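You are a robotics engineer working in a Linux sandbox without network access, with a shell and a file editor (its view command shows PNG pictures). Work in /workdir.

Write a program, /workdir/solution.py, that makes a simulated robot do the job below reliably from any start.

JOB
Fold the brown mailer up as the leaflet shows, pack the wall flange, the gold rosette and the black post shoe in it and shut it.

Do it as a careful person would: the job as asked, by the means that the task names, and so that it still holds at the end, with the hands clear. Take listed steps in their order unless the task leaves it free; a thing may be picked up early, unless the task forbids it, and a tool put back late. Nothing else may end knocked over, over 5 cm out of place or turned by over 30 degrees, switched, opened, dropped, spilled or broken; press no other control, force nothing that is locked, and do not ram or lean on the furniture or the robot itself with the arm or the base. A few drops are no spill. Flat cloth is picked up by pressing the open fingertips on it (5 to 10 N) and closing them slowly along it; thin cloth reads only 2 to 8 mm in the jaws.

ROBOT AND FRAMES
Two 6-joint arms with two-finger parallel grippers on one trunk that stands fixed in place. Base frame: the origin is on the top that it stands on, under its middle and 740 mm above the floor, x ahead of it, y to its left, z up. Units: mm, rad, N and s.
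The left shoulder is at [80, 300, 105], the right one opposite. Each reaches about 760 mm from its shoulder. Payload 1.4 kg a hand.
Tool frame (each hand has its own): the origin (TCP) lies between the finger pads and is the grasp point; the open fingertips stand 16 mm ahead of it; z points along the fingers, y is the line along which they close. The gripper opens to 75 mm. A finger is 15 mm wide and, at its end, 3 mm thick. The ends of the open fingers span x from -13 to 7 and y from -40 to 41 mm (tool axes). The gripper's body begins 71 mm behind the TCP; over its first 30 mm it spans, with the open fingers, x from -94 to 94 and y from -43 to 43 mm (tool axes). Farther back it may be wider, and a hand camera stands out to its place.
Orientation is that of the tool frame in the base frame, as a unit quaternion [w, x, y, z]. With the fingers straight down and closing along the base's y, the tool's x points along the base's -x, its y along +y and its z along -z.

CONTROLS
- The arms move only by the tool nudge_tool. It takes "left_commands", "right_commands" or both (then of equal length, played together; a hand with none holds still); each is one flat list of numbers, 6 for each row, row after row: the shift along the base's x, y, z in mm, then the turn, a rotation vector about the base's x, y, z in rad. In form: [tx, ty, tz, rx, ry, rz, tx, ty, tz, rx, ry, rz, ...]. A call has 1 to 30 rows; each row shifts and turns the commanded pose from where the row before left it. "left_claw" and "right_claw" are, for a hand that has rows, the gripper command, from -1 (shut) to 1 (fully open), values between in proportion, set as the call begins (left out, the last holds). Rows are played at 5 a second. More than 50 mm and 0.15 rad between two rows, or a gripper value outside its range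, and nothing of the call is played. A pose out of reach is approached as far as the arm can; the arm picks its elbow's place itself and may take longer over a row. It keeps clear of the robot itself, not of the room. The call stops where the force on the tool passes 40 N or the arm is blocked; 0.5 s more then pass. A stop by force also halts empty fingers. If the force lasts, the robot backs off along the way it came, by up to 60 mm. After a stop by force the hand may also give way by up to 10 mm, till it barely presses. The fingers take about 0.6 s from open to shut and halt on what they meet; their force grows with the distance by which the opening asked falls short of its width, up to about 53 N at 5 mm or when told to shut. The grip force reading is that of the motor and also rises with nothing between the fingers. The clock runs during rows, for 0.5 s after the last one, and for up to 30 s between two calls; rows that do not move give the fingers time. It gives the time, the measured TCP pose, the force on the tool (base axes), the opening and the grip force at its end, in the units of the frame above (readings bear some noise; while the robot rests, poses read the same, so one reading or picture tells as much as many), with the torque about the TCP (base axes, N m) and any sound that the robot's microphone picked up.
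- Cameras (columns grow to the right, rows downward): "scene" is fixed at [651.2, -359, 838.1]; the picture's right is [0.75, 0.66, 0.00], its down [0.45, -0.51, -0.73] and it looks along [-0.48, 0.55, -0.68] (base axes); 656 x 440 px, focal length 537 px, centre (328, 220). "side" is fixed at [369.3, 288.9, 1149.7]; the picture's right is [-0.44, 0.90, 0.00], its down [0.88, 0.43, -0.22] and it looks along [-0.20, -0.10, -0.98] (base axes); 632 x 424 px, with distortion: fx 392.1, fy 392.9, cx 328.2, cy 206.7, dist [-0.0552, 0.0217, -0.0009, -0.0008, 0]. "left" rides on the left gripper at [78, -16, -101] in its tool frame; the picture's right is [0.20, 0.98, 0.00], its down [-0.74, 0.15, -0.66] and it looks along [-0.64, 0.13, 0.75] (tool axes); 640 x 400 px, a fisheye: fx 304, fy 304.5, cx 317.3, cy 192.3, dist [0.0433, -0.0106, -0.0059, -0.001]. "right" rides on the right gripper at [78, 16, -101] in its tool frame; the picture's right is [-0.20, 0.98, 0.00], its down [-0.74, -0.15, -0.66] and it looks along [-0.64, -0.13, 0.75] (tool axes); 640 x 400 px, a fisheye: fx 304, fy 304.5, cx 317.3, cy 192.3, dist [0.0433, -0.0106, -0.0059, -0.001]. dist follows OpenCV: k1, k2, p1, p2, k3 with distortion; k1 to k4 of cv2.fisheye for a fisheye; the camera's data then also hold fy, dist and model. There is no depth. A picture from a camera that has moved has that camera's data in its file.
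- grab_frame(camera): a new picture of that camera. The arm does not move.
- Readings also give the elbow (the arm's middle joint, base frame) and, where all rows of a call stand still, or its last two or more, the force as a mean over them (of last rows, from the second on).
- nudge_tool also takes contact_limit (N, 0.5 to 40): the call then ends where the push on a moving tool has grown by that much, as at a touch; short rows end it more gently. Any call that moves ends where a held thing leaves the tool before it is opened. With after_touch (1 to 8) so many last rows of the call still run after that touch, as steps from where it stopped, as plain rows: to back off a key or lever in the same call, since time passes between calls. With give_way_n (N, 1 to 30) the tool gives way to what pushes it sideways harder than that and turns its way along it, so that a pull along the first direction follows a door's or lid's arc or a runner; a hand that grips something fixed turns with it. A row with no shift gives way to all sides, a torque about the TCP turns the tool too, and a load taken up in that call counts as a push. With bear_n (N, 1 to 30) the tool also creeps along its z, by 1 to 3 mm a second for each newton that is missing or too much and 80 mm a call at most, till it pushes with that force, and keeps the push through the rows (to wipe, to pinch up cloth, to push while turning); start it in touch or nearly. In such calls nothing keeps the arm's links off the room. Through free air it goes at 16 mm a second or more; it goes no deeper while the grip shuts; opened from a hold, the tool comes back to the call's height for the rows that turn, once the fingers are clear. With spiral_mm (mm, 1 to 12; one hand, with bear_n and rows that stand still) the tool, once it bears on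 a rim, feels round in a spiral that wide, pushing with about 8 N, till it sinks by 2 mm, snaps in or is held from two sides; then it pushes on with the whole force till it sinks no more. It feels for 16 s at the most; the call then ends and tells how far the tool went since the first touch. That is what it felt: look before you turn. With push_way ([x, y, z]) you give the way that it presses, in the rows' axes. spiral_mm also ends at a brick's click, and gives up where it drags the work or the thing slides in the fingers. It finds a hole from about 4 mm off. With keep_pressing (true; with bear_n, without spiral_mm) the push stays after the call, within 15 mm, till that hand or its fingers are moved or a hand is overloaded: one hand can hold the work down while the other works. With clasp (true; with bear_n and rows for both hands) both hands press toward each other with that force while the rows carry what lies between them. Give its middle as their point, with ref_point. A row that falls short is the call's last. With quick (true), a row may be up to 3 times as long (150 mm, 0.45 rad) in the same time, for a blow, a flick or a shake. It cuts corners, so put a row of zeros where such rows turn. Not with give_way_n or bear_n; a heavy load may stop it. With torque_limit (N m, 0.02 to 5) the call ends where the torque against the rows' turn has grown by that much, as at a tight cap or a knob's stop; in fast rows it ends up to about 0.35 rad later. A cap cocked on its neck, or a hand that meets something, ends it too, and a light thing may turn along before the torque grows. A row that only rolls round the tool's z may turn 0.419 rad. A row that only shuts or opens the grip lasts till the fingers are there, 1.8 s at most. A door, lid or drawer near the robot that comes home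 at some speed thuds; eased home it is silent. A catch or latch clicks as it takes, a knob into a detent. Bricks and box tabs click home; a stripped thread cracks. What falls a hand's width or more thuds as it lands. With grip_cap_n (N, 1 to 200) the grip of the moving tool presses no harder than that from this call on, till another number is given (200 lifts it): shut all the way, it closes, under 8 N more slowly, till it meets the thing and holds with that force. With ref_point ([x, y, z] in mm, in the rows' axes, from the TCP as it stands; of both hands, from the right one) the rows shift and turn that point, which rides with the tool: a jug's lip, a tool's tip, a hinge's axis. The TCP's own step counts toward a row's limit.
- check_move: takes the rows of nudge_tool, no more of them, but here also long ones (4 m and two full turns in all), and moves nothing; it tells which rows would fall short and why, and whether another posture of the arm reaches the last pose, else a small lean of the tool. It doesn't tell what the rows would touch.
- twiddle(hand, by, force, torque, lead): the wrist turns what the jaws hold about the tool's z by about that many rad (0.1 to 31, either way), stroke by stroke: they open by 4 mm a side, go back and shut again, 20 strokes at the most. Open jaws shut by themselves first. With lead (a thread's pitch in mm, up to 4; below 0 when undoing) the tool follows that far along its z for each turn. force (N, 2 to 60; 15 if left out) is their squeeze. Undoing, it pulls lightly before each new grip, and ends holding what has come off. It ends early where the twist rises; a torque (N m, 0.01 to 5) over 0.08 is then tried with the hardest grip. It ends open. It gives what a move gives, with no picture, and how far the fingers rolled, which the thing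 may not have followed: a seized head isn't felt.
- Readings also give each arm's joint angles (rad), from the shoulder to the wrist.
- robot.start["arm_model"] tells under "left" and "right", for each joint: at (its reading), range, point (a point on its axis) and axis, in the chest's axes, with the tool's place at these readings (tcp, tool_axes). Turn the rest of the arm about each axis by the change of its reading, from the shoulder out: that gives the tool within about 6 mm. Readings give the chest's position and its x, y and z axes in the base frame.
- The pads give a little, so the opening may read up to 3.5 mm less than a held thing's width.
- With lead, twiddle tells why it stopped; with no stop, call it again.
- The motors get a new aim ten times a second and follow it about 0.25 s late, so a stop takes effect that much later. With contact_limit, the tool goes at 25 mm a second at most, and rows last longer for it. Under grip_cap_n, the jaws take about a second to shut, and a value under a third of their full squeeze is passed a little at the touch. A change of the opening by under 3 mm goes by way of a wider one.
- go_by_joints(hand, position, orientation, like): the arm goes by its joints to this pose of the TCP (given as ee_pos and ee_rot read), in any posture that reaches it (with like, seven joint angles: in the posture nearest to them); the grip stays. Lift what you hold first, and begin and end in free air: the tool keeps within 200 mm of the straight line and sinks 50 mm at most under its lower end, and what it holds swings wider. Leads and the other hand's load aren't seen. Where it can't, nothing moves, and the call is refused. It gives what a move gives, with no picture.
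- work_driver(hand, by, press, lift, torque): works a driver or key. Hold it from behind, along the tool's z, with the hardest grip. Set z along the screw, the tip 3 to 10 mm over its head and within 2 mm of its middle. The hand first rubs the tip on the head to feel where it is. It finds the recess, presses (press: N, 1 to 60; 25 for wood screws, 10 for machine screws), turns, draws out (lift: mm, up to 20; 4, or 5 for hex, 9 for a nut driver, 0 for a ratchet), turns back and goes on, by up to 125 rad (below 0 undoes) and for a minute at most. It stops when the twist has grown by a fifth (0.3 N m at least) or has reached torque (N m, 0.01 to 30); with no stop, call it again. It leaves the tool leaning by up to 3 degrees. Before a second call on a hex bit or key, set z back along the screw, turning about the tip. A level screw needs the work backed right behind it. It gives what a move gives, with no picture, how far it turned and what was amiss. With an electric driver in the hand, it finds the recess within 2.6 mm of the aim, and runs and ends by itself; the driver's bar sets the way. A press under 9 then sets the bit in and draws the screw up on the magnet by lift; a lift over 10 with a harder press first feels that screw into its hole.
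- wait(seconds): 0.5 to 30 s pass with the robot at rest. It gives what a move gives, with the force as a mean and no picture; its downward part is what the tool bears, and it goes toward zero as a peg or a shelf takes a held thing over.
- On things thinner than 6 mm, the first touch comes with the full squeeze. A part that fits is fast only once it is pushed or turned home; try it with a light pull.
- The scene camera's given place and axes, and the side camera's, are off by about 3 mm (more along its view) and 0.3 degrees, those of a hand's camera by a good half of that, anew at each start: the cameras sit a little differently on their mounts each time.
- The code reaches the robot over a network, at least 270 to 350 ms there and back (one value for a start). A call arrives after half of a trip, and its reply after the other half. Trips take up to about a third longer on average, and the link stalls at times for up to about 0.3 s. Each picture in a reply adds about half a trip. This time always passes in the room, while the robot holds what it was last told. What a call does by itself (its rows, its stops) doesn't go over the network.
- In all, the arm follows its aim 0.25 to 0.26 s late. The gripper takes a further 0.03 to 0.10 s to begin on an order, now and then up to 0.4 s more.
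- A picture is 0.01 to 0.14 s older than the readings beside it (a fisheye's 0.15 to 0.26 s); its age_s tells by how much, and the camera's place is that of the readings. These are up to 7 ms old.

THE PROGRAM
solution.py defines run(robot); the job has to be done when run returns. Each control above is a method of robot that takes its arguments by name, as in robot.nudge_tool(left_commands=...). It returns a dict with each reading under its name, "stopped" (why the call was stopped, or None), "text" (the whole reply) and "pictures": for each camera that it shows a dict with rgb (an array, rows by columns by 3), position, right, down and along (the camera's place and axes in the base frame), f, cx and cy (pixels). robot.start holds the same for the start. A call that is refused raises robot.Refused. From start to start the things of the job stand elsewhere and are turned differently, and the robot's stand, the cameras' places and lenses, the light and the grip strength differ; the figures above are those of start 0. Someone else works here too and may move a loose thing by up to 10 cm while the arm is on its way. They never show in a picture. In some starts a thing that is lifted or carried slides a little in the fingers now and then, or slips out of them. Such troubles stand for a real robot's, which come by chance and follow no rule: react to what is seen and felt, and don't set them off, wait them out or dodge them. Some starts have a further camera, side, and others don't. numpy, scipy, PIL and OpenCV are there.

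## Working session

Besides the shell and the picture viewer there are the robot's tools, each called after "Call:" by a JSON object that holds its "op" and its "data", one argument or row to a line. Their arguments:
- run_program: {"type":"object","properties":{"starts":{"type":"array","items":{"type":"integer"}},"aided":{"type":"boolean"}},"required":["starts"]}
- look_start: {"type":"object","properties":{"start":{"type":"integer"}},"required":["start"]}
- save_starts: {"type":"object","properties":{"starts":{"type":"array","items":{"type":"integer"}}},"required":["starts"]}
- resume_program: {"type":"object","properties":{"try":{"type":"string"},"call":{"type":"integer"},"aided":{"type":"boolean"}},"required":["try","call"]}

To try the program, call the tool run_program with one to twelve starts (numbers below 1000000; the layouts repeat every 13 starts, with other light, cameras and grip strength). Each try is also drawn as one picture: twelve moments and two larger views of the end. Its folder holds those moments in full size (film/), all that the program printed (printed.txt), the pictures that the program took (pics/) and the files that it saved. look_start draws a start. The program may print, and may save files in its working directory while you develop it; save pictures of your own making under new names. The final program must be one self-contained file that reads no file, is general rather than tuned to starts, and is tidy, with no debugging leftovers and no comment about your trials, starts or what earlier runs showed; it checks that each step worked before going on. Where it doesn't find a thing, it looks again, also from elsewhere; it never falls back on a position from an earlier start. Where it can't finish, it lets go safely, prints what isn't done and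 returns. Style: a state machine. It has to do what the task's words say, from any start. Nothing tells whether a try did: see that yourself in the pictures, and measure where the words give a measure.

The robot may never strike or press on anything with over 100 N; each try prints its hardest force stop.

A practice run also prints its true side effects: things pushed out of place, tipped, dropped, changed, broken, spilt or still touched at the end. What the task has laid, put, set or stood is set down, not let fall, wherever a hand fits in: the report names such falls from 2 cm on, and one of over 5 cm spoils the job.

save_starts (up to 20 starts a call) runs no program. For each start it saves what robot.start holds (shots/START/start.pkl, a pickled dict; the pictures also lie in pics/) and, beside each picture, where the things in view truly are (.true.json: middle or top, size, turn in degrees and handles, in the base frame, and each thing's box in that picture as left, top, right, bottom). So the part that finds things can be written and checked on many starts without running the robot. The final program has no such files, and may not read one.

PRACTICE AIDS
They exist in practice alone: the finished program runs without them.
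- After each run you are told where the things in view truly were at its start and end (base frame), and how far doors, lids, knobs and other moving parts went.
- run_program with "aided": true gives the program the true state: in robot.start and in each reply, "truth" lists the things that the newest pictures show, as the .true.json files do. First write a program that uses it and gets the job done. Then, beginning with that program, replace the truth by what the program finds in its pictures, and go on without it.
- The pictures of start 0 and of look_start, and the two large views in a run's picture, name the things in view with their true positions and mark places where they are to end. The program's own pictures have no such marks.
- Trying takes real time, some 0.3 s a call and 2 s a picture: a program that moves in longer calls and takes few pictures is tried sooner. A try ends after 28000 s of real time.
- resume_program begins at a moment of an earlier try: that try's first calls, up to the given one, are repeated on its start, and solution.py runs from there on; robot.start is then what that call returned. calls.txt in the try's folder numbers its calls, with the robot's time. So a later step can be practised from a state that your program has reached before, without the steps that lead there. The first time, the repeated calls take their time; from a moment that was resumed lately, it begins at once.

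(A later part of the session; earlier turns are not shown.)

```bash
cd /workdir; cat src/m4_plan.py src/m5_body.py
```

```text
# ------------------------------------------------------------------------------------ planning

AMPLE = 25.0        # a margin (mm) beyond which more is no better
BASE_X = (40.0, 292.0)          # the mailer's base is kept within this, well on the table


@dataclass
class World:
    """What is known of the things of the job."""
    place: np.ndarray = None                    # the mailer's x, y and yaw
    angles: dict = field(default_factory=lambda: dict.fromkeys(HINGES, 0.0))
    board: np.ndarray = None                    # the board's pose, if it has been seen
    free_x: tuple = (-190.0, 436.0)             # no leaflet stands between these

    @property
    def pose(self):
        return on_table(self.place)

    def having(self, changes):
        return {**self.angles, **changes}

    def room_gap(self, points):
        """The gap between points and the things round the free middle of the table."""
        x, z = points[..., 0], points[..., 2]
        gap = 0.85 * (np.minimum(self.free_x[1] - x, x - self.free_x[0]) + 0.55 * z)
        if self.board is not None:
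            gap = np.minimum(gap, block_gap(points, self.board, vec(55, 130, 33)))
        return gap

    def head_room(self, places, angles):
        """How far the raised parts of the mailer, folded like this, are from everything at each of these places."""
        points = card_points(angles)
        points = carry(on_table(places), points[points[:, 2] > min(12, points[:, 2].max() - 1)])
        gaps = [cylinder_gap(points, centre, radius, top) for centre, radius, top in
                (((0, 0), 20, 1e4), ((0, 0), 48, 85), ((40, 300), 80, 250), ((40, -300), 80, 250))]
        return np.minimum.reduce(gaps + [self.room_gap(points) + 5]).min(-1)

    def standing_room(self, places):
        """How freely the mailer stands at each of these places."""
        support = np.vstack([PANELS["base"].outline, (0, 56 + 50 * (self.angles["back"] < 30))])
        base = carry(on_table(places), np.c_[support, np.zeros(5)])[..., 0]
        return np.minimum.reduce([self.head_room(places, self.angles),
                                  self.room_gap(carry(on_table(places), card_points(self.angles))).min(-1) + 5,
                                  np.minimum(BASE_X[1] - base, base - BASE_X[0]).min(-1) + AMPLE])


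@dataclass
class Stroke:
    """One hand's way of doing its share of a step: the key poses, in the mailer's axes."""
    hand: str
    poses: np.ndarray
    merit: float            # the margin to the card and the table, less what speaks against this way
    how: dict


def stroke(hand, keys, touched=(), penalty=0.0, **how):
    """keys: the hand's pose, its opening and the hinge angles at some moments of the stroke."""
    gap = AMPLE
    for pose, opening, angles in keys:
        centres, radii = hand_spheres(hand, opening)
        centres, n = carry(pose, centres), 2 * len(FINGER)
        gap = min(gap, 12 + 2 * card_gap(angles, centres[:n], radii[:n], touched),
                  8 + card_gap(angles, centres[n:], radii[n:]), 12 + 2 * (centres[:, 2] - radii).min())
    return Stroke(hand, np.array([key[0] for key in keys]), gap - penalty, how)


@dataclass
class Step:
    """Something to be done to the mailer: run(job, *strokes) does it, with one stroke out of each role."""
    name: str
    run: callable
    roles: list
    sweep: list             # hinge angles that the mailer goes through
    worth: float = 0.0
    outcome: dict = None    # the hinge angles with which the mailer must then get on to the station
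    station: tuple = None


class Planner:
    def __init__(self, arms, world):
        self.arms, self.world = arms, world
        self.shunned = []       # hands and last poses of strokes that have failed

    def margins(self, way, places):
        """The arm's least margin over a stroke at each place, and its guarded points where that is above zero."""
        margin = np.full(len(places), -99.0)
        poses = on_table(places)[:, None] @ way.poses
        q, slack = backward(way.hand, poses)
        near = np.flatnonzero(np.minimum(slack, joint_margin(q)).min(-1) > -4)
        q, slack = self.arms[way.hand].solve(poses[near])
        links = forward(way.hand, q)
        if "press" in way.how:
            q = q + joint_torques(links, -np.outer(way.how["press"], EZ), links.pose[..., :3, 3]) / STIFFNESS
            links, slack = forward(way.hand, q), np.minimum(slack, joint_margin(q))
        points = guarded_points(way.hand, links)
        margin[near] = np.minimum.reduce([3 * slack, body_gap(way.hand, links),
                                          self.world.room_gap(points).min(-1) + 10]).min(-1)
        for hand, pose in self.shunned:
            if hand == way.hand:
                alike = norm((poses[:, -1] - pose)[:, :3].reshape(-1, 12) * np.tile((150, 150, 150, 1), 3)) < 35
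                margin[alike] = np.minimum(margin[alike], AMPLE) - 8
        return margin, dict(zip(near, points.astype(np.float32)))

    def rate(self, roles, places):
        """For each place of the mailer, the best score and the strokes that reach it: a worker's, then a holder's."""
        scores, points, ways = [], [], []
        for role in roles:
            ways.append([way for way in role if way.merit > 0])
            rated = [self.margins(way, places) for way in ways[-1]]
            points.append([p for _, p in rated])
            scores.append(np.array([np.minimum(np.minimum(m, AMPLE), way.merit) + 0.1 * way.merit + 0.02 * np.minimum(m, 60)
                                    for way, (m, _) in zip(ways[-1], rated)]).reshape(-1, len(places)))
        best, chosen = np.zeros(len(places)), [None] * len(places)
        if not all(ways):
            return best, chosen
        for i in np.flatnonzero(np.min([score.max(0) for score in scores], 0) > 0):
            ranks = [[k for k in np.argsort(-score[:, i]) if score[k, i] > 0] for score in scores]
            for k in ranks[0][:12]:
                own = scores[0][k, i]
                if own <= best[i]:
                    break
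                if len(roles) == 1:
                    best[i], chosen[i] = own, [ways[0][k]]
                    continue
                helpers = [m for m in ranks[1] if ways[1][m].hand != ways[0][k].hand][:30]
                if helpers:
                    worker, holders = points[0][k][i], np.array([points[1][m][i][-1:] for m in helpers])
                    uncrossed = SIGN[ways[0][k].hand] * (worker[..., 0, 1] - holders[..., 0, 1]) - 50
                    apart = np.minimum(arms_gap(worker, holders), uncrossed).min(-1)
                    team = np.minimum(np.minimum(own, scores[1][helpers, i]), apart) + 0.01 * np.minimum(apart, 80)
                    if team.max() > best[i]:
                        best[i], chosen[i] = team.max(), [ways[0][k], ways[1][helpers[team.argmax()]]]
        return best, chosen

    def choose(self, steps, slide=True):
        """The best of these steps at the best place: its value, the step, its strokes and the slides that lead there."""
        floor = Floor(self, sliding_holds(self.world) if slide else [])
        cells = np.argwhere((floor.effort < 1e5) & ((floor.room > 5) | (floor.effort == 0)))
        best, onward = (-np.inf, None, None, []), {}
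        for step in steps:
            effort = floor.effort + 25 * (floor.effort > 0)
            if step.station is not None:
                key = tuple(step.outcome.values())
                if key not in onward:
                    later = replace(self.world, angles=step.outcome)
                    onward[key] = np.minimum(Floor(Planner(self.arms, later), sliding_holds(later), step.station).effort, 250)
                effort = effort + onward[key]
            effort = effort[tuple(cells.T)]
            for batch in np.array_split(np.argsort(effort), len(cells) // 250 + 1):
                batch = batch[22 + step.worth - 0.08 * effort[batch] > best[0]]
                places = floor.grid[tuple(cells[batch].T)]
                room = np.min([self.world.head_room(places, angles) for angles in step.sweep], 0)
                batch, places, room = batch[room > 3], places[room > 3], room[room > 3]
                if len(batch):
                    scores, chosen = self.rate(step.roles, places)
                    scores = np.minimum(scores, room + 10)
                    values = np.where(scores > 5, np.minimum(scores, 20 + scores / 15) + step.worth - 0.08 * effort[batch], -np.inf)
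                    if values.max() > best[0]:
                        best = (values.max(), step, chosen[values.argmax()], floor.legs(tuple(cells[batch[values.argmax()]])))
        return best

    def free_margin(self, hand, q, card=True):
        """The margin of the arm at these joint angles to everything that it should not touch."""
        arm, other = self.arms[hand], self.arms[OTHER[hand]]
        read = forward(hand, q)
        centres, radii = arm_spheres(hand, arm.links(q), arm.opening)
        gaps = [3 * joint_margin(q) + 5, body_gap(hand, read) + 5,
                arms_gap(guarded_points(hand, read), guarded_points(other.hand, forward(other.hand, other.q))) + 5,
                (self.world.room_gap(centres) - radii).min(-1), (centres[..., 2] - radii).min(-1) - 15]
        if card and self.world.place is not None:
            local = (centres - self.world.pose[:3, 3]) @ self.world.pose[:3, :3]
            gaps.append(card_gap(self.world.angles, local, radii) - 8)
        return np.minimum.reduce(gaps)

    def route(self, hand, goal):
        """Joint angles to pass through on a free way to goal."""
        start = self.arms[hand].q
        ends = np.minimum(self.free_margin(hand, np.array([start, goal])) - 2, AMPLE)

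        def rating(stops):
            legs = np.concatenate([along(a, b, np.arange(1, 15) / 14) for a, b in zip(stops, stops[1:])], -2)
            travelled = np.cumsum(norm(np.diff(legs, axis=-2, prepend=start + 0 * legs[..., :1, :]) * vec(3, 3, 3, 2, 2, 1)), -1)
            wanted = np.minimum(np.minimum(ends[0] + 30 * travelled, ends[1] + 30 * (travelled[..., -1:] - travelled)), 18)
            return np.minimum((self.free_margin(hand, legs) - wanted).min(-1), 0) - travelled[..., -1]

        rng = np.random.default_rng(0)
        best, stops = rating([start, goal]), []
        direct = norm((goal - start) * vec(3, 3, 3, 2, 2, 1))
        for spread in (0.15, 0.3, 0.5, 0.2, 0.1):
            if best > -1.3 * direct - 1.5:
                break
            centre = stops or [start + (goal - start) / 3, goal - (goal - start) / 3]
            vias = [c + rng.normal(0, spread, (120, 6)) for c in centre]
            ratings = rating([start + 0 * vias[0], *vias, goal + 0 * vias[0]])
            if ratings.max() > best:
                best, stops = ratings.max(), [via[ratings.argmax()] for via in vias]
        return stops + [goal]


class Floor:
    """The places to which the mailer can be slid by the given holds, and the effort of getting there from origin."""
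    REGRIP = 14.0

    def __init__(self, planner, holds, origin=None):
        world = planner.world
        spans = ((100, 270, 18), (-330, 330, 33), (0, 0, 0))
        axes = [now + step * np.arange(min(np.ceil((low - now) / step), 0), max((high - now) // step, 0) + 1)
                for now, (low, high, step) in zip(world.place[:2], spans)] + [world.place[2] + 12.0 * np.arange(30)]
        self.grid = np.stack(np.meshgrid(*axes, indexing="ij"), -1)
        self.holds = [hold for hold in holds if hold.merit > 0]
        places = self.grid.reshape(-1, 3)
        self.room = world.standing_room(places).reshape(self.grid.shape[:3])
        off = self.grid - (world.place if origin is None else origin)
        off = norm(off[..., :2]) + np.abs(wrap(off[..., 2])) + (0 if origin is None else 100 * (self.room < 5))
        self.start = np.unravel_index(off.argmin(), off.shape)
        free = np.flatnonzero(self.room > min(4, self.room[self.start] - 1))
        margin = np.full((len(self.holds), len(places)), -99.0)
        for row, hold in zip(margin, self.holds):
            row[free] = np.minimum(planner.margins(hold, places[free])[0], hold.merit + 8)
        margin = margin.reshape(-1, *self.room.shape)
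        self.toll = np.where(margin > 3, 0.4 * np.maximum(20 - margin, 0) + 0.3 * np.maximum(15 - self.room, 0), 1e6)
        self.moves = [(m, norm(vec(*m) * (0.5, 0.9, 1))) for m in itertools.product((-1, 0, 1), repeat=3) if any(m)]
        self.cost = np.full(margin.shape, 1e6)
        self.effort = np.full(self.room.shape, 1e6)
        self.effort[self.start] = 0
        for _ in range(120):
            cost = np.minimum(self.cost, self.effort + self.REGRIP + 3 * self.toll)
            padded = np.pad(np.pad(cost, ((0, 0), (1, 1), (1, 1), (0, 0)), constant_values=1e6), ((0, 0),) * 3 + ((1, 1),), "wrap")
            for (i, j, k), length in self.moves:
                beside = padded[:, 1 + i:, 1 + j:, 1 + k:][:, :cost.shape[1], :cost.shape[2], :cost.shape[3]]
                cost = np.minimum(cost, beside + length + self.toll)
            if not self.holds or (cost >= self.cost).all():
                break
            self.cost, self.effort = cost, np.minimum(self.effort, cost.min(0))

    def legs(self, goal):
        """The holds, each with its list of places, that take the mailer to the grid's cell goal."""
        legs, cell = [], goal
        while cell != self.start:
            h = self.cost[(slice(None), *cell)].argmin()
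            cost, path = self.cost[h], [cell]
            while cost[cell] < self.effort[cell] + self.REGRIP + 3 * self.toll[h][cell] - 1e-6:
                cells = [((cell[0] + i, cell[1] + j, (cell[2] + k) % cost.shape[2]), length) for (i, j, k), length in self.moves
                         if 0 <= cell[0] + i < cost.shape[0] and 0 <= cell[1] + j < cost.shape[1]]
                cell = min(cells, key=lambda c: cost[c[0]] + c[1])[0]
                path.insert(0, cell)
            legs.insert(0, (self.holds[h], np.array([self.grid[c] for c in path])))
        return legs


# -------------------------------------------------------------------------------------- motion

@dataclass
class Push:
    """A pose to be kept while the hand pushes with a force, at the fingertip offset along its y."""
    pose: np.ndarray
    force: np.ndarray
    offset: float = 0.0


class Body:
    """Moves the arms through true poses and keeps their readings."""

    def __init__(self, robot, world):
        self.robot = robot
        self.arms = {hand: Arm(hand) for hand in HANDS}
        self.planner = Planner(self.arms, world)
        self.reply = None
        self.read(robot.start)
        for arm in self.arms.values():
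            arm.aim = arm.q

    def read(self, reply):
        self.reply = reply
        for hand, arm in self.arms.items():
            w, x, y, z = reply[hand + "_ee_rot"]
            tcp = frame(Rotation.from_quat([x, y, z, w]).as_matrix(), reply[hand + "_ee_pos"])
            arm.q = backward(hand, tcp @ TCP_TO_TIPS)[0]
            arm.opening = reply[hand + "_gripper_width"]
            arm.force = np.array(reply[hand + "_ft_force"])

    def wait(self, seconds):
        self.read(self.robot.wait(seconds=seconds))

    def aim_for(self, hand, target):
        """The soft joints push as hard as their aim lies beyond where they are."""
        pose = target.pose if isinstance(target, Push) else target
        q, margin = self.arms[hand].solve(pose)
        if margin < -4:
            raise Setback("a pose is out of reach")
        if isinstance(target, Push):
            links = self.arms[hand].links(q)
            q = q + joint_torques(links, target.force, pose[:3, 3] + target.offset * pose[:3, 1]) / STIFFNESS
        return np.clip(q, JOINT_LOW + 0.003, JOINT_HIGH - 0.003)

    def play(self, aims, openings=None, step=45.0, loaded=False, **options):
        """Take the arms through lists of joint angles; tells whether they got through.

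        The controller also stops where something leaves the fingers; unless they are loaded, that is no reason to."""
        count = max(len(path) for path in aims.values())
        paths = {h: np.array([self.arms[h].aim, *path] + [path[-1]] * (count - len(path))) for h, path in aims.items()}
        rows = {h: [path[0]] for h, path in paths.items()}
        for i in range(count):
            for parts in itertools.count(1):
                legs = {h: along(path[i], path[i + 1], np.arange(parts + 1) / parts) for h, path in paths.items()}
                steps = np.vstack([self.commands(h, leg) for h, leg in legs.items()])
                if norm(steps[:, :3]).max() < step and norm(steps[:, 3:]).max() < 0.14 * min(1, 0.3 + step / 45):
                    break
            for h, leg in legs.items():
                rows[h] += list(leg[1:])
        for first in range(0, len(rows[next(iter(rows))]) - 1, 30):
            call = dict(options)
            for h, path in rows.items():
                part = np.array(path[first:first + 31])
                call[h + "_commands"] = self.commands(h, part).ravel().tolist()
                self.arms[h].aim = part[-1]
                if openings and h in openings:
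                    call[h + "_claw"] = float(np.clip(openings[h] / 37.5 - 1, -1, 1))
            self.read(self.robot.nudge_tool(**call))
            stopped = self.reply["stopped"]
            if stopped:
                row = re.search(r"row (\d+)", stopped)
                rest = {h: [arm.aim] for h, arm in self.arms.items() if norm(arm.aim - arm.q) > 0.03}
                for arm in self.arms.values():
                    arm.aim = arm.q
                if loaded or "left the tool" not in stopped or not row:
                    return False
                rest.update({h: path[min(first + int(row[1]), len(path) - 1):] for h, path in rows.items()})
                return self.play(rest, None, step, **options)
            if any("out of reach" in key for key in self.reply):
                return False
        return True

    @staticmethod
    def commands(hand, q):
        tcp = forward(hand, q).pose @ inverse(TCP_TO_TIPS)
        spin = rotvec(tcp[1:, :3, :3] @ np.swapaxes(tcp[:-1, :3, :3], 1, 2))
        return np.hstack([np.diff(tcp[:, :3, 3], axis=0), spin])

    def move_both(self, targets, openings=None, **options):
        aims = {hand: [self.aim_for(hand, t) for t in path] for hand, path in targets.items()}
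        if not self.play(aims, openings, **options):
            raise Setback("a move was stopped")

    def move(self, hand, *targets, opening=None, **options):
        self.move_both({hand: targets}, None if opening is None else {hand: opening}, **options)

    def grip(self, openings, force=60):
        """Set the fingers of the hands named and give them time; returns nothing, the arms hold the openings."""
        self.play({hand: [self.arms[hand].aim] * 3 for hand in openings}, openings, grip_cap_n=force)

    def squeeze(self, hand, force=60):
        """Shut the fingers on what is between them, and once more if the motor does not take up the force."""
        self.grip({hand: 0}, force)
        if self.reply[hand + "_grip_force"] < 0.6 * min(force, 45):
            self.grip({hand: self.arms[hand].opening + 4}, force)
            self.grip({hand: 0}, force)

    def touch_down(self, hand, pose):
        """Lower the fingertips lightly onto what is expected at pose; returns how much higher they came to rest."""
        self.move(hand, raised(pose, 8), raised(pose, -7), step=12)
        return self.arms[hand].pose[2, 3] - pose[2, 3] - 0.5

    def travel(self, hand, pose, opening=None):
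        """Go round whatever is in the way to a pose in free air."""
        arm, goal = self.arms[hand], self.aim_for(hand, pose)
        if not self.play({hand: self.planner.route(hand, goal)}, None if opening is None else {hand: opening}):
            raise Setback("the arm was stopped on its way")
        if np.abs(arm.q - goal).max() > 0.022:       # an earlier stop has shifted the aim
            arm.aim = arm.q
            self.play({hand: [goal]})

    def can_reach(self, hand, targets):
        """Asks the controller whether it would take the arm through these targets."""
        aims = np.array([self.arms[hand].aim] + [self.aim_for(hand, target) for target in targets])
        return "fall short" not in self.robot.check_move(**{hand + "_commands": self.commands(hand, aims).ravel().tolist()})["text"]

    def park(self, hand):
        heading = vec(cos(28), SIGN[hand] * sin(28), 0)
        rest = hand_at(vec(60, 300 * SIGN[hand], 150) + 300 * heading, EZ, -heading, 25)
        if norm(self.arms[hand].pose[:3, 3] - rest[:3, 3]) > 40:
            self.travel(hand, rest)
```

```bash
cd /workdir; cat src/m6_ops.py
```

```text
# ------------------------------------------------------------------------------- folding steps

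LID_STATION = (130, 0, -90)         # where the back wall is best raised
MAIN_STATION = (225, 0, -90)        # and where both hands reach all of the mailer
UPRIGHT = 93.0      # where a long wall stops, with its ears on the base
FLAP_LENGTH = {"front": 70.5, "back ear": 52.0, "front ear": 52.0, "inner": 69.0}
FLAP_SPOTS = {"front": (-78, -45, 45, 78), "back ear": (0,), "inner": (0,)}     # along the hinge


def kind(name):
    return name if isinstance(name, str) else name[0]


def backed(pose, distance):
    """The hand drawn back along its fingers."""
    return pose @ shift((0, 0, -distance))


def raised(pose, height):
    return shift(height * EZ) @ pose


def flap_angle(angles, name):
    """The slope of a flap that lies on the table; an inner wall hangs on three creases."""
    if kind(name) == "inner":
        return sum(angles[part, name[1]] for part in ("outer", "top", "inner"))
    return angles[name]


def approach(job, way, opening):
    """Take the hand to where a stroke begins and look at the mailer once more from there."""
    job.busy[way.hand] = way
    job.body.travel(way.hand, job.world.pose @ way.poses[0], opening)
    job.confirm(way.hand)
    poses = job.world.pose @ way.poses
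    if not job.body.can_reach(way.hand, [Push(pose, -press * EZ) for pose, press in zip(poses, way.how.get("press", [0] * 30))]):
        raise Setback("the stroke is out of reach")
    return poses


def prise_step(world, name):
    """One fingertip presses on the crease, the other nips the flap's edge, and the hand rolls over."""
    panel, span = PANELS[name], FLAP_LENGTH[kind(name)] * cos(flap_angle(world.angles, name))
    opening = min(75.0, span + 10)
    inset = max(opening - span - 5, 1)
    ways = []
    for hand, spot, side, tilt, roll in itertools.product(HANDS, FLAP_SPOTS[kind(name)], (1, -1), (0, 15, 30), (46, 40, 34)):
        pivot = panel.hinge + spot * panel.axis - inset * panel.out + CARD / 2 * EZ
        level = hand_at(pivot + opening / 2 * panel.out, EZ, side * panel.axis, tilt)
        keys = [(raised(level, 45), opening, world.angles)]
        keys += [(turn(panel.axis, a, pivot) @ level, opening, world.having({name: world.angles[name] + a})) for a in (0, roll)]
        ways.append(stroke(hand, keys, (name, panel.parent, "base"), (46 - roll) / 2 + tilt / 8, press=(0, 25, 25),
                           name=name, level=level, pivot=pivot, opening=opening, span=span, roll=roll))
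    return Step(f"prise up the {kind(name)}", prise, [ways], [world.having({name: a}) for a in (20, 50)],
                -12 * (flap_angle(world.angles, name) > 12))


def prise(job, way):
    name, level, pivot, opening, span = (way.how[key] for key in ("name", "level", "pivot", "opening", "span"))
    approach(job, way, opening)
    body, arm, box, panel, hand = job.body, job.body.arms[way.hand], job.world.pose, PANELS[name], way.hand
    inward = -np.sign(level[:3, 1] @ panel.out)
    force = -25 * EZ - 2 * box[:3, :3] @ panel.out
    down = turn(panel.axis, -2.2, pivot) @ level
    down = raised(down, body.touch_down(hand, box @ down))
    body.move(hand, Push(box @ down, force, 0.45 * inward * opening), step=12)
    down = shift((span / 2 - 2 - (down[:3, 3] - panel.hinge) @ panel.out) * panel.out) @ down
    body.move(hand, *[Push(box @ down, force, 0.45 * inward * span)] * 4, opening=span - 4, grip_cap_n=25)
    body.grip({hand: 0}, 16)
    if arm.opening < span - 12:
        body.move(hand, box @ down, box @ raised(down, 30), opening=opening)
        raise Setback("the fingertip missed the flap's edge")
    pivot = down[:3, 3] - span / 2 * panel.out
    rolled = [box @ turn(panel.axis, a, pivot) @ down for a in np.linspace(6, way.how["roll"] + 2, 8)]
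    body.play({hand: [body.aim_for(hand, Push(pose, share * force, inward * span / 2))
                      for pose, share in zip(rolled, np.linspace(1, 0.55, 8))]})
    body.wait(4)
    body.move(hand, *[Push(rolled[-1], -12 * EZ, inward * span / 2)] * 2, rolled[-1], opening=span + 10, grip_cap_n=60)
    body.move(hand, backed(rolled[-1], 15), raised(backed(rolled[-1], 30), 25))
    job.world.angles[name] = set_after(job.world.angles[name] + way.how["roll"])


def hold_on(name, point, heading, side):
    """The hand on the flat blank with a point of a panel between its pads and its wrist off along heading."""
    panel = PANELS[name]
    up = cos(heading) * panel.out + sin(heading) * panel.axis
    return hand_at(panel.hinge + point[0] * panel.out + point[1] * panel.axis, up, side * np.cross(up, EZ))


def clasping(hand, name, hold, states, opening=24.0, approach=45.0, touched=(), penalty=0.0, **how):
    """A stroke in which the hand takes a panel between its pads and leads it through these hinge angles."""
    poses = [unfold(angles)[name] @ hold for angles in states]
    keys = [(backed(poses[0], approach), opening, states[0]), (poses[0], opening, states[0])]
    keys += [(pose, 3.0, angles) for pose, angles in zip(poses[1:], states[1:])]
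    return stroke(hand, keys, (name, *touched), penalty, name=name, hold=hold, opening=opening, approach=approach, **how)


def flap_holds(name, overlap):
    """Ways to hold a flap that stands up from the table, with how far the hand is tilted."""
    depth = FLAP_LENGTH[kind(name)] - overlap
    return [(hold_on(name, (depth, spot), 0, side) @ turn(EY, -tilt), tilt)
            for spot in FLAP_SPOTS[kind(name)] for side in (1, -1) for tilt in (0, 15, 30)]


def crease_step(world, name, rest):
    """Take a raised flap between the pads and bend it so far that it springs back to rest, or part of that way."""
    panel, length, slope = PANELS[name], FLAP_LENGTH[kind(name)], world.angles[name]
    ways = []
    for (askew, penalty), part in itertools.product(((0, 0), (14, 0), (26, 0), (36, 3), (45, 10)), (False, True)):
        first, last = slope + askew, 108 if part else held_for(rest)
        overlap = min(26, (length * sin(slope) - 6) / sin(first))
        if not 42 < first < 100 or overlap < 8 or (part and slope > 52):
            continue
        opening = overlap * np.tan(np.radians(askew)) + 19
        edge = [length * (cos(a) * panel.out + sin(a) * EZ) for a in (slope, first)]
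        inward = cos(first) * EZ - sin(first) * panel.out
        offset = shift(edge[0] - edge[1] + (opening / 2 - 9) * inward)
        states = [world.having({name: a}) for a in (first, (first + last) / 2, last)]
        for hand, (hold, tilt) in itertools.product(HANDS, flap_holds(name, overlap)):
            poses = [unfold(angles)[name] @ hold for angles in states]
            keys = [(backed(offset @ poses[0], 40), opening, world.angles), (offset @ poses[0], opening, world.angles)]
            keys += [(pose, CARD, angles) for pose, angles in zip(poses, states)]
            ways.append(stroke(hand, keys, (name,), penalty + 7 * part + tilt / 8, name=name, hold=hold,
                               opening=opening, first=first, last=last))
    return Step(f"fold the {kind(name)}", crease, [ways], [world.having({name: a}) for a in (slope, 60, 100, 140)], 2)


def crease(job, way):
    body, world, hand = job.body, job.world, way.hand
    name, hold, last = way.how["name"], way.how["hold"], way.how["last"]
    astride, goal = approach(job, way, way.how["opening"])[1:3]
    body.move(hand, astride, step=20)
    body.grip({hand: 0}, 15)
    body.move(hand, *blend(astride, goal, 4), opening=0, grip_cap_n=60)
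    check_pads(job, hand, CARD)
    world.angles[name] = way.how["first"]
    lead(job, hand, name, hold, {name: last}, press=8 if name == "front" else 3.5)
    body.wait(5)
    lead(job, hand, name, hold, {name: set_after(last)})
    let_go(job, hand)


def pinch(job, hand, thickness, force=60):
    """Close the pads, lightly at first."""
    job.body.grip({hand: 0}, 15)
    job.body.squeeze(hand, force)
    check_pads(job, hand, thickness)


def check_pads(job, hand, thickness):
    if abs(job.body.arms[hand].opening + 0.7 - thickness) > 1.0 + thickness / 6:
        let_go(job, hand, 25 + thickness)
        raise Setback("the card is not between the pads")


def lead(job, hand, name, hold, goal, press=0.0, **options):
    """Lead the held panel to other hinge angles."""
    world = job.world
    steps = int(max(abs(goal[k] - world.angles[k]) for k in goal) // 8) + 1
    states = [world.having({k: world.angles[k] + (a - world.angles[k]) * (i + 1) / steps for k, a in goal.items()})
              for i in range(steps)]
    job.body.move(hand, *[Push(world.pose @ unfold(a)[name] @ hold, -press * EZ) for a in states], **options)
    world.angles.update(goal)


def let_go(job, hand, opening=26.0, distance=45.0):
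    body = job.body
    body.grip({hand: opening})
    pose = body.arms[hand].pose
    body.move(hand, backed(pose, distance / 2), backed(pose, distance))


# ------------------------------------------------------------------------ holding and sliding

def is_locked(angles, s):
    return angles["outer", s] > 80 and angles["top", s] + angles["inner", s] > 170


def wall_holds(world, s, **how):
    """Ways to take a finished side wall, three layers thick, from above."""
    ways = []
    for hand, y, camera, tilt in itertools.product(HANDS, (-15, 10), (-EY, EY), (0, 20, 35, 50)):
        pose = hand_at(vec(s * 95, y, 44), EZ, camera, tilt * -camera[1])
        keys = [(backed(pose, 45), 36, world.angles), (pose, 36, world.angles)]
        touched = [(part, s) for part in ("outer", "top", "inner", "front ear", "back ear")]
        ways.append(stroke(hand, keys, touched, tilt / 20, opening=36.0, thickness=10.0, **how))
    return ways


def sliding_holds(world):
    """Ways to take hold of something that stands up from the mailer, to slide it by.

    A flap is held a little farther folded than it stands, since any bending back takes set out of its crease."""
    angles, ways = world.angles, []
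    for s in (1, -1):
        if is_locked(angles, s):
            ways += wall_holds(world, s)
    if ways:
        return ways
    for name in ["front"] + [("back ear", s) for s in (1, -1) if angles["back"] < 8]:
        if 55 < angles[name] < 105:
            ways += [clasping(hand, name, hold, [world.having({name: angles[name] + 4})], penalty=tilt / 8, thickness=CARD)
                     for hand in HANDS for hold, tilt in flap_holds(name, 26)]
    return ways


def take_hold(job, way):
    """Close the pads on an upright wall; returns the hand's pose in the mailer's axes."""
    body, world, hand = job.body, job.world, way.hand
    hold = approach(job, way, way.how["opening"])[-1]
    body.move(hand, hold, step=20)
    pinch(job, hand, way.how["thickness"], 40)
    pose = body.arms[hand].pose
    world.place[:2] += ((pose - hold)[:3, 3] @ hold[:3, 1]) * hold[:2, 1]
    return way.poses[-1]


def slide(job, way, path):
    """Slide the mailer through the places of a path."""
    job.body.park(OTHER[way.hand])
    hold = take_hold(job, way)
    path = path.copy()
    path[:, 2] = np.unwrap(path[:, 2], period=360)
    path[1:-1] = (path[:-2] + 2 * path[1:-1] + path[2:]) / 4
    job.body.move(way.hand, *[Push(on_table(place) @ hold, -0.5 * EZ) for place in path[1:]], step=18)
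    job.world.place = (path[-1] + (0, 0, wrap(path[-1, 2]) - path[-1, 2]))
    let_go(job, way.hand, way.how["opening"])


def pressing_ways(world, s):
    """Ways to pin the blank to the table with the open fingertips, on the flap of one side."""
    spots = [(("outer", s), 140)] + [(("inner", s), x) for x in (185, 215)]
    ways = []
    for hand, (name, x), heading, tilt in itertools.product(HANDS, spots, range(0, 360, 45), (0, 25)):
        if unfold(world.angles)[name][2, 2] > cos(4):
            pose = hand_at(vec(s * x, 0, CARD), EZ, vec(cos(heading), sin(heading), 0), tilt)
            keys = [(raised(pose, 60), 50, world.angles), (pose, 50, world.angles)]
            ways.append(stroke(hand, keys, [(part, s) for part in ("outer", "top", "inner")], tilt / 8, press=(0, 18)))
    return ways


def press_down(job, way):
    pose = approach(job, way, 50)[1]
    job.body.move(way.hand, Push(raised(pose, job.body.touch_down(way.hand, pose)), -18 * EZ), step=15)


def lift_off(job, way):
    pose = job.body.arms[way.hand].pose
    job.body.move(way.hand, pose, raised(pose, 15), raised(pose, 60), step=20)


# --------------------------------------------------------------------------- ears and back wall

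def front_ear_step(world, s, rest):
    """Take a front ear from above and swing it in, all the way or, where the wrist runs out, part of it."""
    name, ways = ("front ear", s), []
    first = world.angles[name]
    for hand, side, tilt, last in itertools.product(HANDS, (1, -1), (0, 8, 15, 30), (80, 100, held_for(rest))):
        part = last < 120
        if not (part and first > 25):
            hold = hold_on(name, (34, s * 10), s * (90 - tilt), side)
            states = [world.having({name: a}) for a in np.linspace(first, last, 5)]
            ways.append(clasping(hand, name, hold, states, penalty=5 * part + 2 * (last < 90), last=last, thickness=CARD))
    sweep = [world.having({name: a}) for a in (first, 45, 90)]
    return Step("fold in a front ear", fold_front_ear, [ways, pressing_ways(world, -s)], sweep, 2 * (first > 25))


def clasp(job, way):
    """Close the pads on a panel as it stands; returns the hold in the panel's axes."""
    job.body.move(way.hand, approach(job, way, way.how["opening"])[1], step=20)
    pinch(job, way.hand, CARD)
    return way.how["hold"]


def fold_front_ear(job, way, holder):
    name, last = way.how["name"], way.how["last"]
    press_down(job, holder)
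    hold = clasp(job, way)
    lead(job, way.hand, name, hold, {name: last})
    job.body.wait(5)
    lead(job, way.hand, name, hold, {name: set_after(last)})
    let_go(job, way.hand)
    lift_off(job, holder)


def back_wall_ways(world, sides, swings, spots, press):
    """Take a folded back ear from above. The hand swings the wall up by it until it leans clear of the lid;
    from there, pressing the ear down levers the wall upright while the ear turns between the pads.

    A spot on the ear is given by how far it is out from the wall and up from the wall's crease."""
    ways, first = [], world.angles["back"]
    for hand, s, side, lean, swing, (out, up) in itertools.product(HANDS, sides, (1, -1), (38, 44, 52), swings, spots):
        name, middle = ("back ear", s), min(first + swing, UPRIGHT)

        def key(back, leaning):
            angles = world.having({name: 90, "back": back})
            return unfold(angles)[name] @ backed(hold_on(name, (out, s * (29.5 - up)), s * (leaning - back), side), -10), CARD, angles

        keys = [key(back, lean - middle + back) for back in np.linspace(first, middle, 3)]
        keys += [key(back, lean) for back in np.linspace(middle, UPRIGHT, 3)[1:]]
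        keys[:1] = [(backed(keys[0][0], away), 24, keys[0][2]) for away in (50, 0)]
        if out * sin(middle) - up * cos(middle) > 13:
            ways.append(stroke(hand, keys, (name,), (UPRIGHT - middle) / 10, press=[0, 0, 8, 8, press, press], name=name,
                               hold=inverse(unfold(keys[-1][2])[name]) @ keys[-1][0], opening=24.0, lean=lean, swing=swing, up=up))
    return ways


def back_wall_step(world):
    sweep = [world.having({"back": a}) for a in (8, 30, 92)]
    return Step("raise the back wall", raise_back_wall, [back_wall_ways(world, (1, -1), (50, 60, 70), ((42, 24), (41, 35), (38, 46)), 14)], sweep)


def swing_back_wall(job, way):
    body, hand = job.body, way.hand
    clasp(job, way)
    poses = job.world.pose @ way.poses
    legs = [[Push(pose, -press * EZ) for pose in blend(a, b, 3)] for a, b, press in zip(poses[1:], poses[2:], way.how["press"][2:])]
    body.move(hand, *legs[0], *legs[1])
    body.grip({hand: 0}, 16)
    body.move(hand, *legs[2], *legs[3], legs[3][-1], step=15)
    job.world.angles.update({way.how["name"]: 90, "back": UPRIGHT})


def raise_back_wall(job, way):
    """The mailer would tip over backwards if the wall were left much lower than this leaves it."""
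    swing_back_wall(job, way)
    job.body.wait(7)
    job.body.squeeze(way.hand)
    lead(job, way.hand, way.how["name"], way.how["hold"], {"back": 47}, press=2)
    let_go(job, way.hand)


# ---------------------------------------------------------------------------------- side walls

def side_hand(s, x, z, lean, tilt, opening, finger):
    """The hand across a side wall with its inner (1) or outer (-1) fingertip at x, z; it leans out and tilts to the front."""
    up, across = vec(s * sin(lean), 0, cos(lean)), vec(s * cos(lean), 0, -sin(lean))
    return hand_at(vec(s * x, 16, z) + finger * opening / 2 * across, up, -EY, tilt)


def roll_in_step(world, s):
    """Scoop the flap up with shut fingers, open them across it and fold the inner wall down between them;
    then squeeze its tabs over the base and press them into their slots with the palm."""
    upright = world.having({"back": 87})
    ways = []
    for hand, low, high, early, tilt in itertools.product(HANDS, (45, 30), (45, 35, 25), (0, 15, 30), (40,)):
        half = (early + tilt) / 2
        # (x, z, lean, tilt, opening, finger) of the hand; (outer wall, inner wall's slope) that go with it
        course = [((268, 50, low, early, 0, 1), (0, 20)), ((252, 6, low, early, 0, 1), (0, 20)),
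                  ((233, 7, low, early, 0, 1), (0, 20)), ((222, 42, low, early, 0, 1), (4, 42)),
                  ((199, 78, (low + high) / 2, half, 0, 1), (17, 62)), ((162, 99, high, tilt, 0, 1), (40, 86)),
                  ((118, 108, high, tilt, 68, 1), (66, 108)), ((82, 98, high, tilt, 68, 1), (89, 128)),
                  ((48, 72, 22, tilt, 62, 1), (89, 185)), ((54, 38, 8, tilt, 50, 1), (89, 222)),
                  ((72, 27, 0, tilt, 30, 1), (89, 245)), ((90, 27, 0, tilt, 9, 1), (90, 270))]
        keys = [(side_hand(s, *at), at[4], {**upright, ("outer", s): outer, ("top", s): (slope - outer) / 2, ("inner", s): (slope - outer) / 2})
                for at, (outer, slope) in course]
        keys.append((backed(keys[-1][0], 70), 30, keys[-1][2]))
        touched = [(part, s) for part in ("outer", "top", "inner", "front ear", "back ear")]
        ways.append(stroke(hand, keys, touched, (90 - low - high) / 6, s=s, low=low, high=high, early=early, tilt=tilt,
                           openings=[key[1] for key in keys]))
    holds = wall_holds(world, -s) if is_locked(world.angles, -s) else back_wall_ways(world, (-s,), (90,), ((36, 50), (33, 55)), 8)
    return Step("roll in a side wall", roll_in, [ways, holds], [{**upright, ("outer", s): a} for a in (15, 45)])


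def roll_in(job, way, holder):
    """The long walls must stand within a few degrees of upright: else their ears hold the wall's top up."""
    body, world, hand, s = job.body, job.world, way.hand, way.how["s"]
    if "name" in holder.how:
        lead(job, holder.hand, holder.how["name"], clasp(job, holder), {"back": 88.5}, press=6)
    else:
        hold_down(job, holder)
    poses = approach(job, way, 0)
    legs = [blend(a, b, 4) for a, b in zip(poses, poses[1:-1])]
    body.move(hand, *itertools.chain(*legs[:5]), step=20)
    body.move(hand, *legs[5], *legs[6], opening=68, step=20)
    for leg, opening in zip(legs[7:10], way.how["openings"][8:]):
        body.move(hand, *leg, opening=opening, step=20)
    astride = poses[-2]
    body.move(hand, *legs[10], astride, astride, opening=0, grip_cap_n=60)
    for _ in range(4):
        if body.arms[hand].opening < 10.5:
            break
        body.grip({hand: body.arms[hand].opening + 4})
        body.grip({hand: 0})
    job.peek(holder.hand)
    body.grip({hand: 13})
    body.move(hand, raised(astride, -5), *[Push(raised(astride, -11), -15 * EZ)] * 2, step=8)
    body.grip({hand: 0}, 20)
    job.peek(holder.hand)
    body.move(hand, raised(astride, -9), astride, poses[-1], opening=30, grip_cap_n=60)
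    world.angles.update({(part, s): 90.0 for part in ("outer", "top", "inner")}, back=86.0)
    release(job, holder)


def hold_down(job, holder):
    job.body.move(holder.hand, Push(job.world.pose @ take_hold(job, holder), -10 * EZ))


def release(job, holder):
    """Take the load off a holding hand before it lets go."""
    job.body.move(holder.hand, job.body.arms[holder.hand].pose)
    let_go(job, holder.hand, holder.how["opening"])


def folding_steps(world):
    """The steps that may come next in making the tray."""
    angles, steps = world.angles, []
    flaps = [name for name in ("front", ("back ear", 1), ("back ear", -1)) if angles[name] < 85 and angles["back"] < 20]
    for name in flaps:
        onward = dict(outcome=world.having({name: 88.0}), station=LID_STATION)
        if angles[name] < 42:
            steps.append(replace(prise_step(world, name), **onward))
        if angles[name] > 12:
            steps.append(replace(crease_step(world, name, 93 if name == "front" else 91), **onward))
    if "front" in flaps and sliding_holds(world):
        steps = [step for step in steps if step.outcome["front"] > 80]
    if not steps and angles["back"] < 30:
        steps.append(back_wall_step(world))
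    steps = steps or ([front_ear_step(world, s, 90) for s in (1, -1) if angles["front ear", s] < 80]
                      + [prise_step(world, ("inner", s)) for s in (1, -1) if flap_angle(angles, ("inner", s)) < 12
                         and angles["front ear", -s] >= 80])
    return steps or [roll_in_step(world, s) for s in (1, -1) if not is_locked(angles, s)]
```

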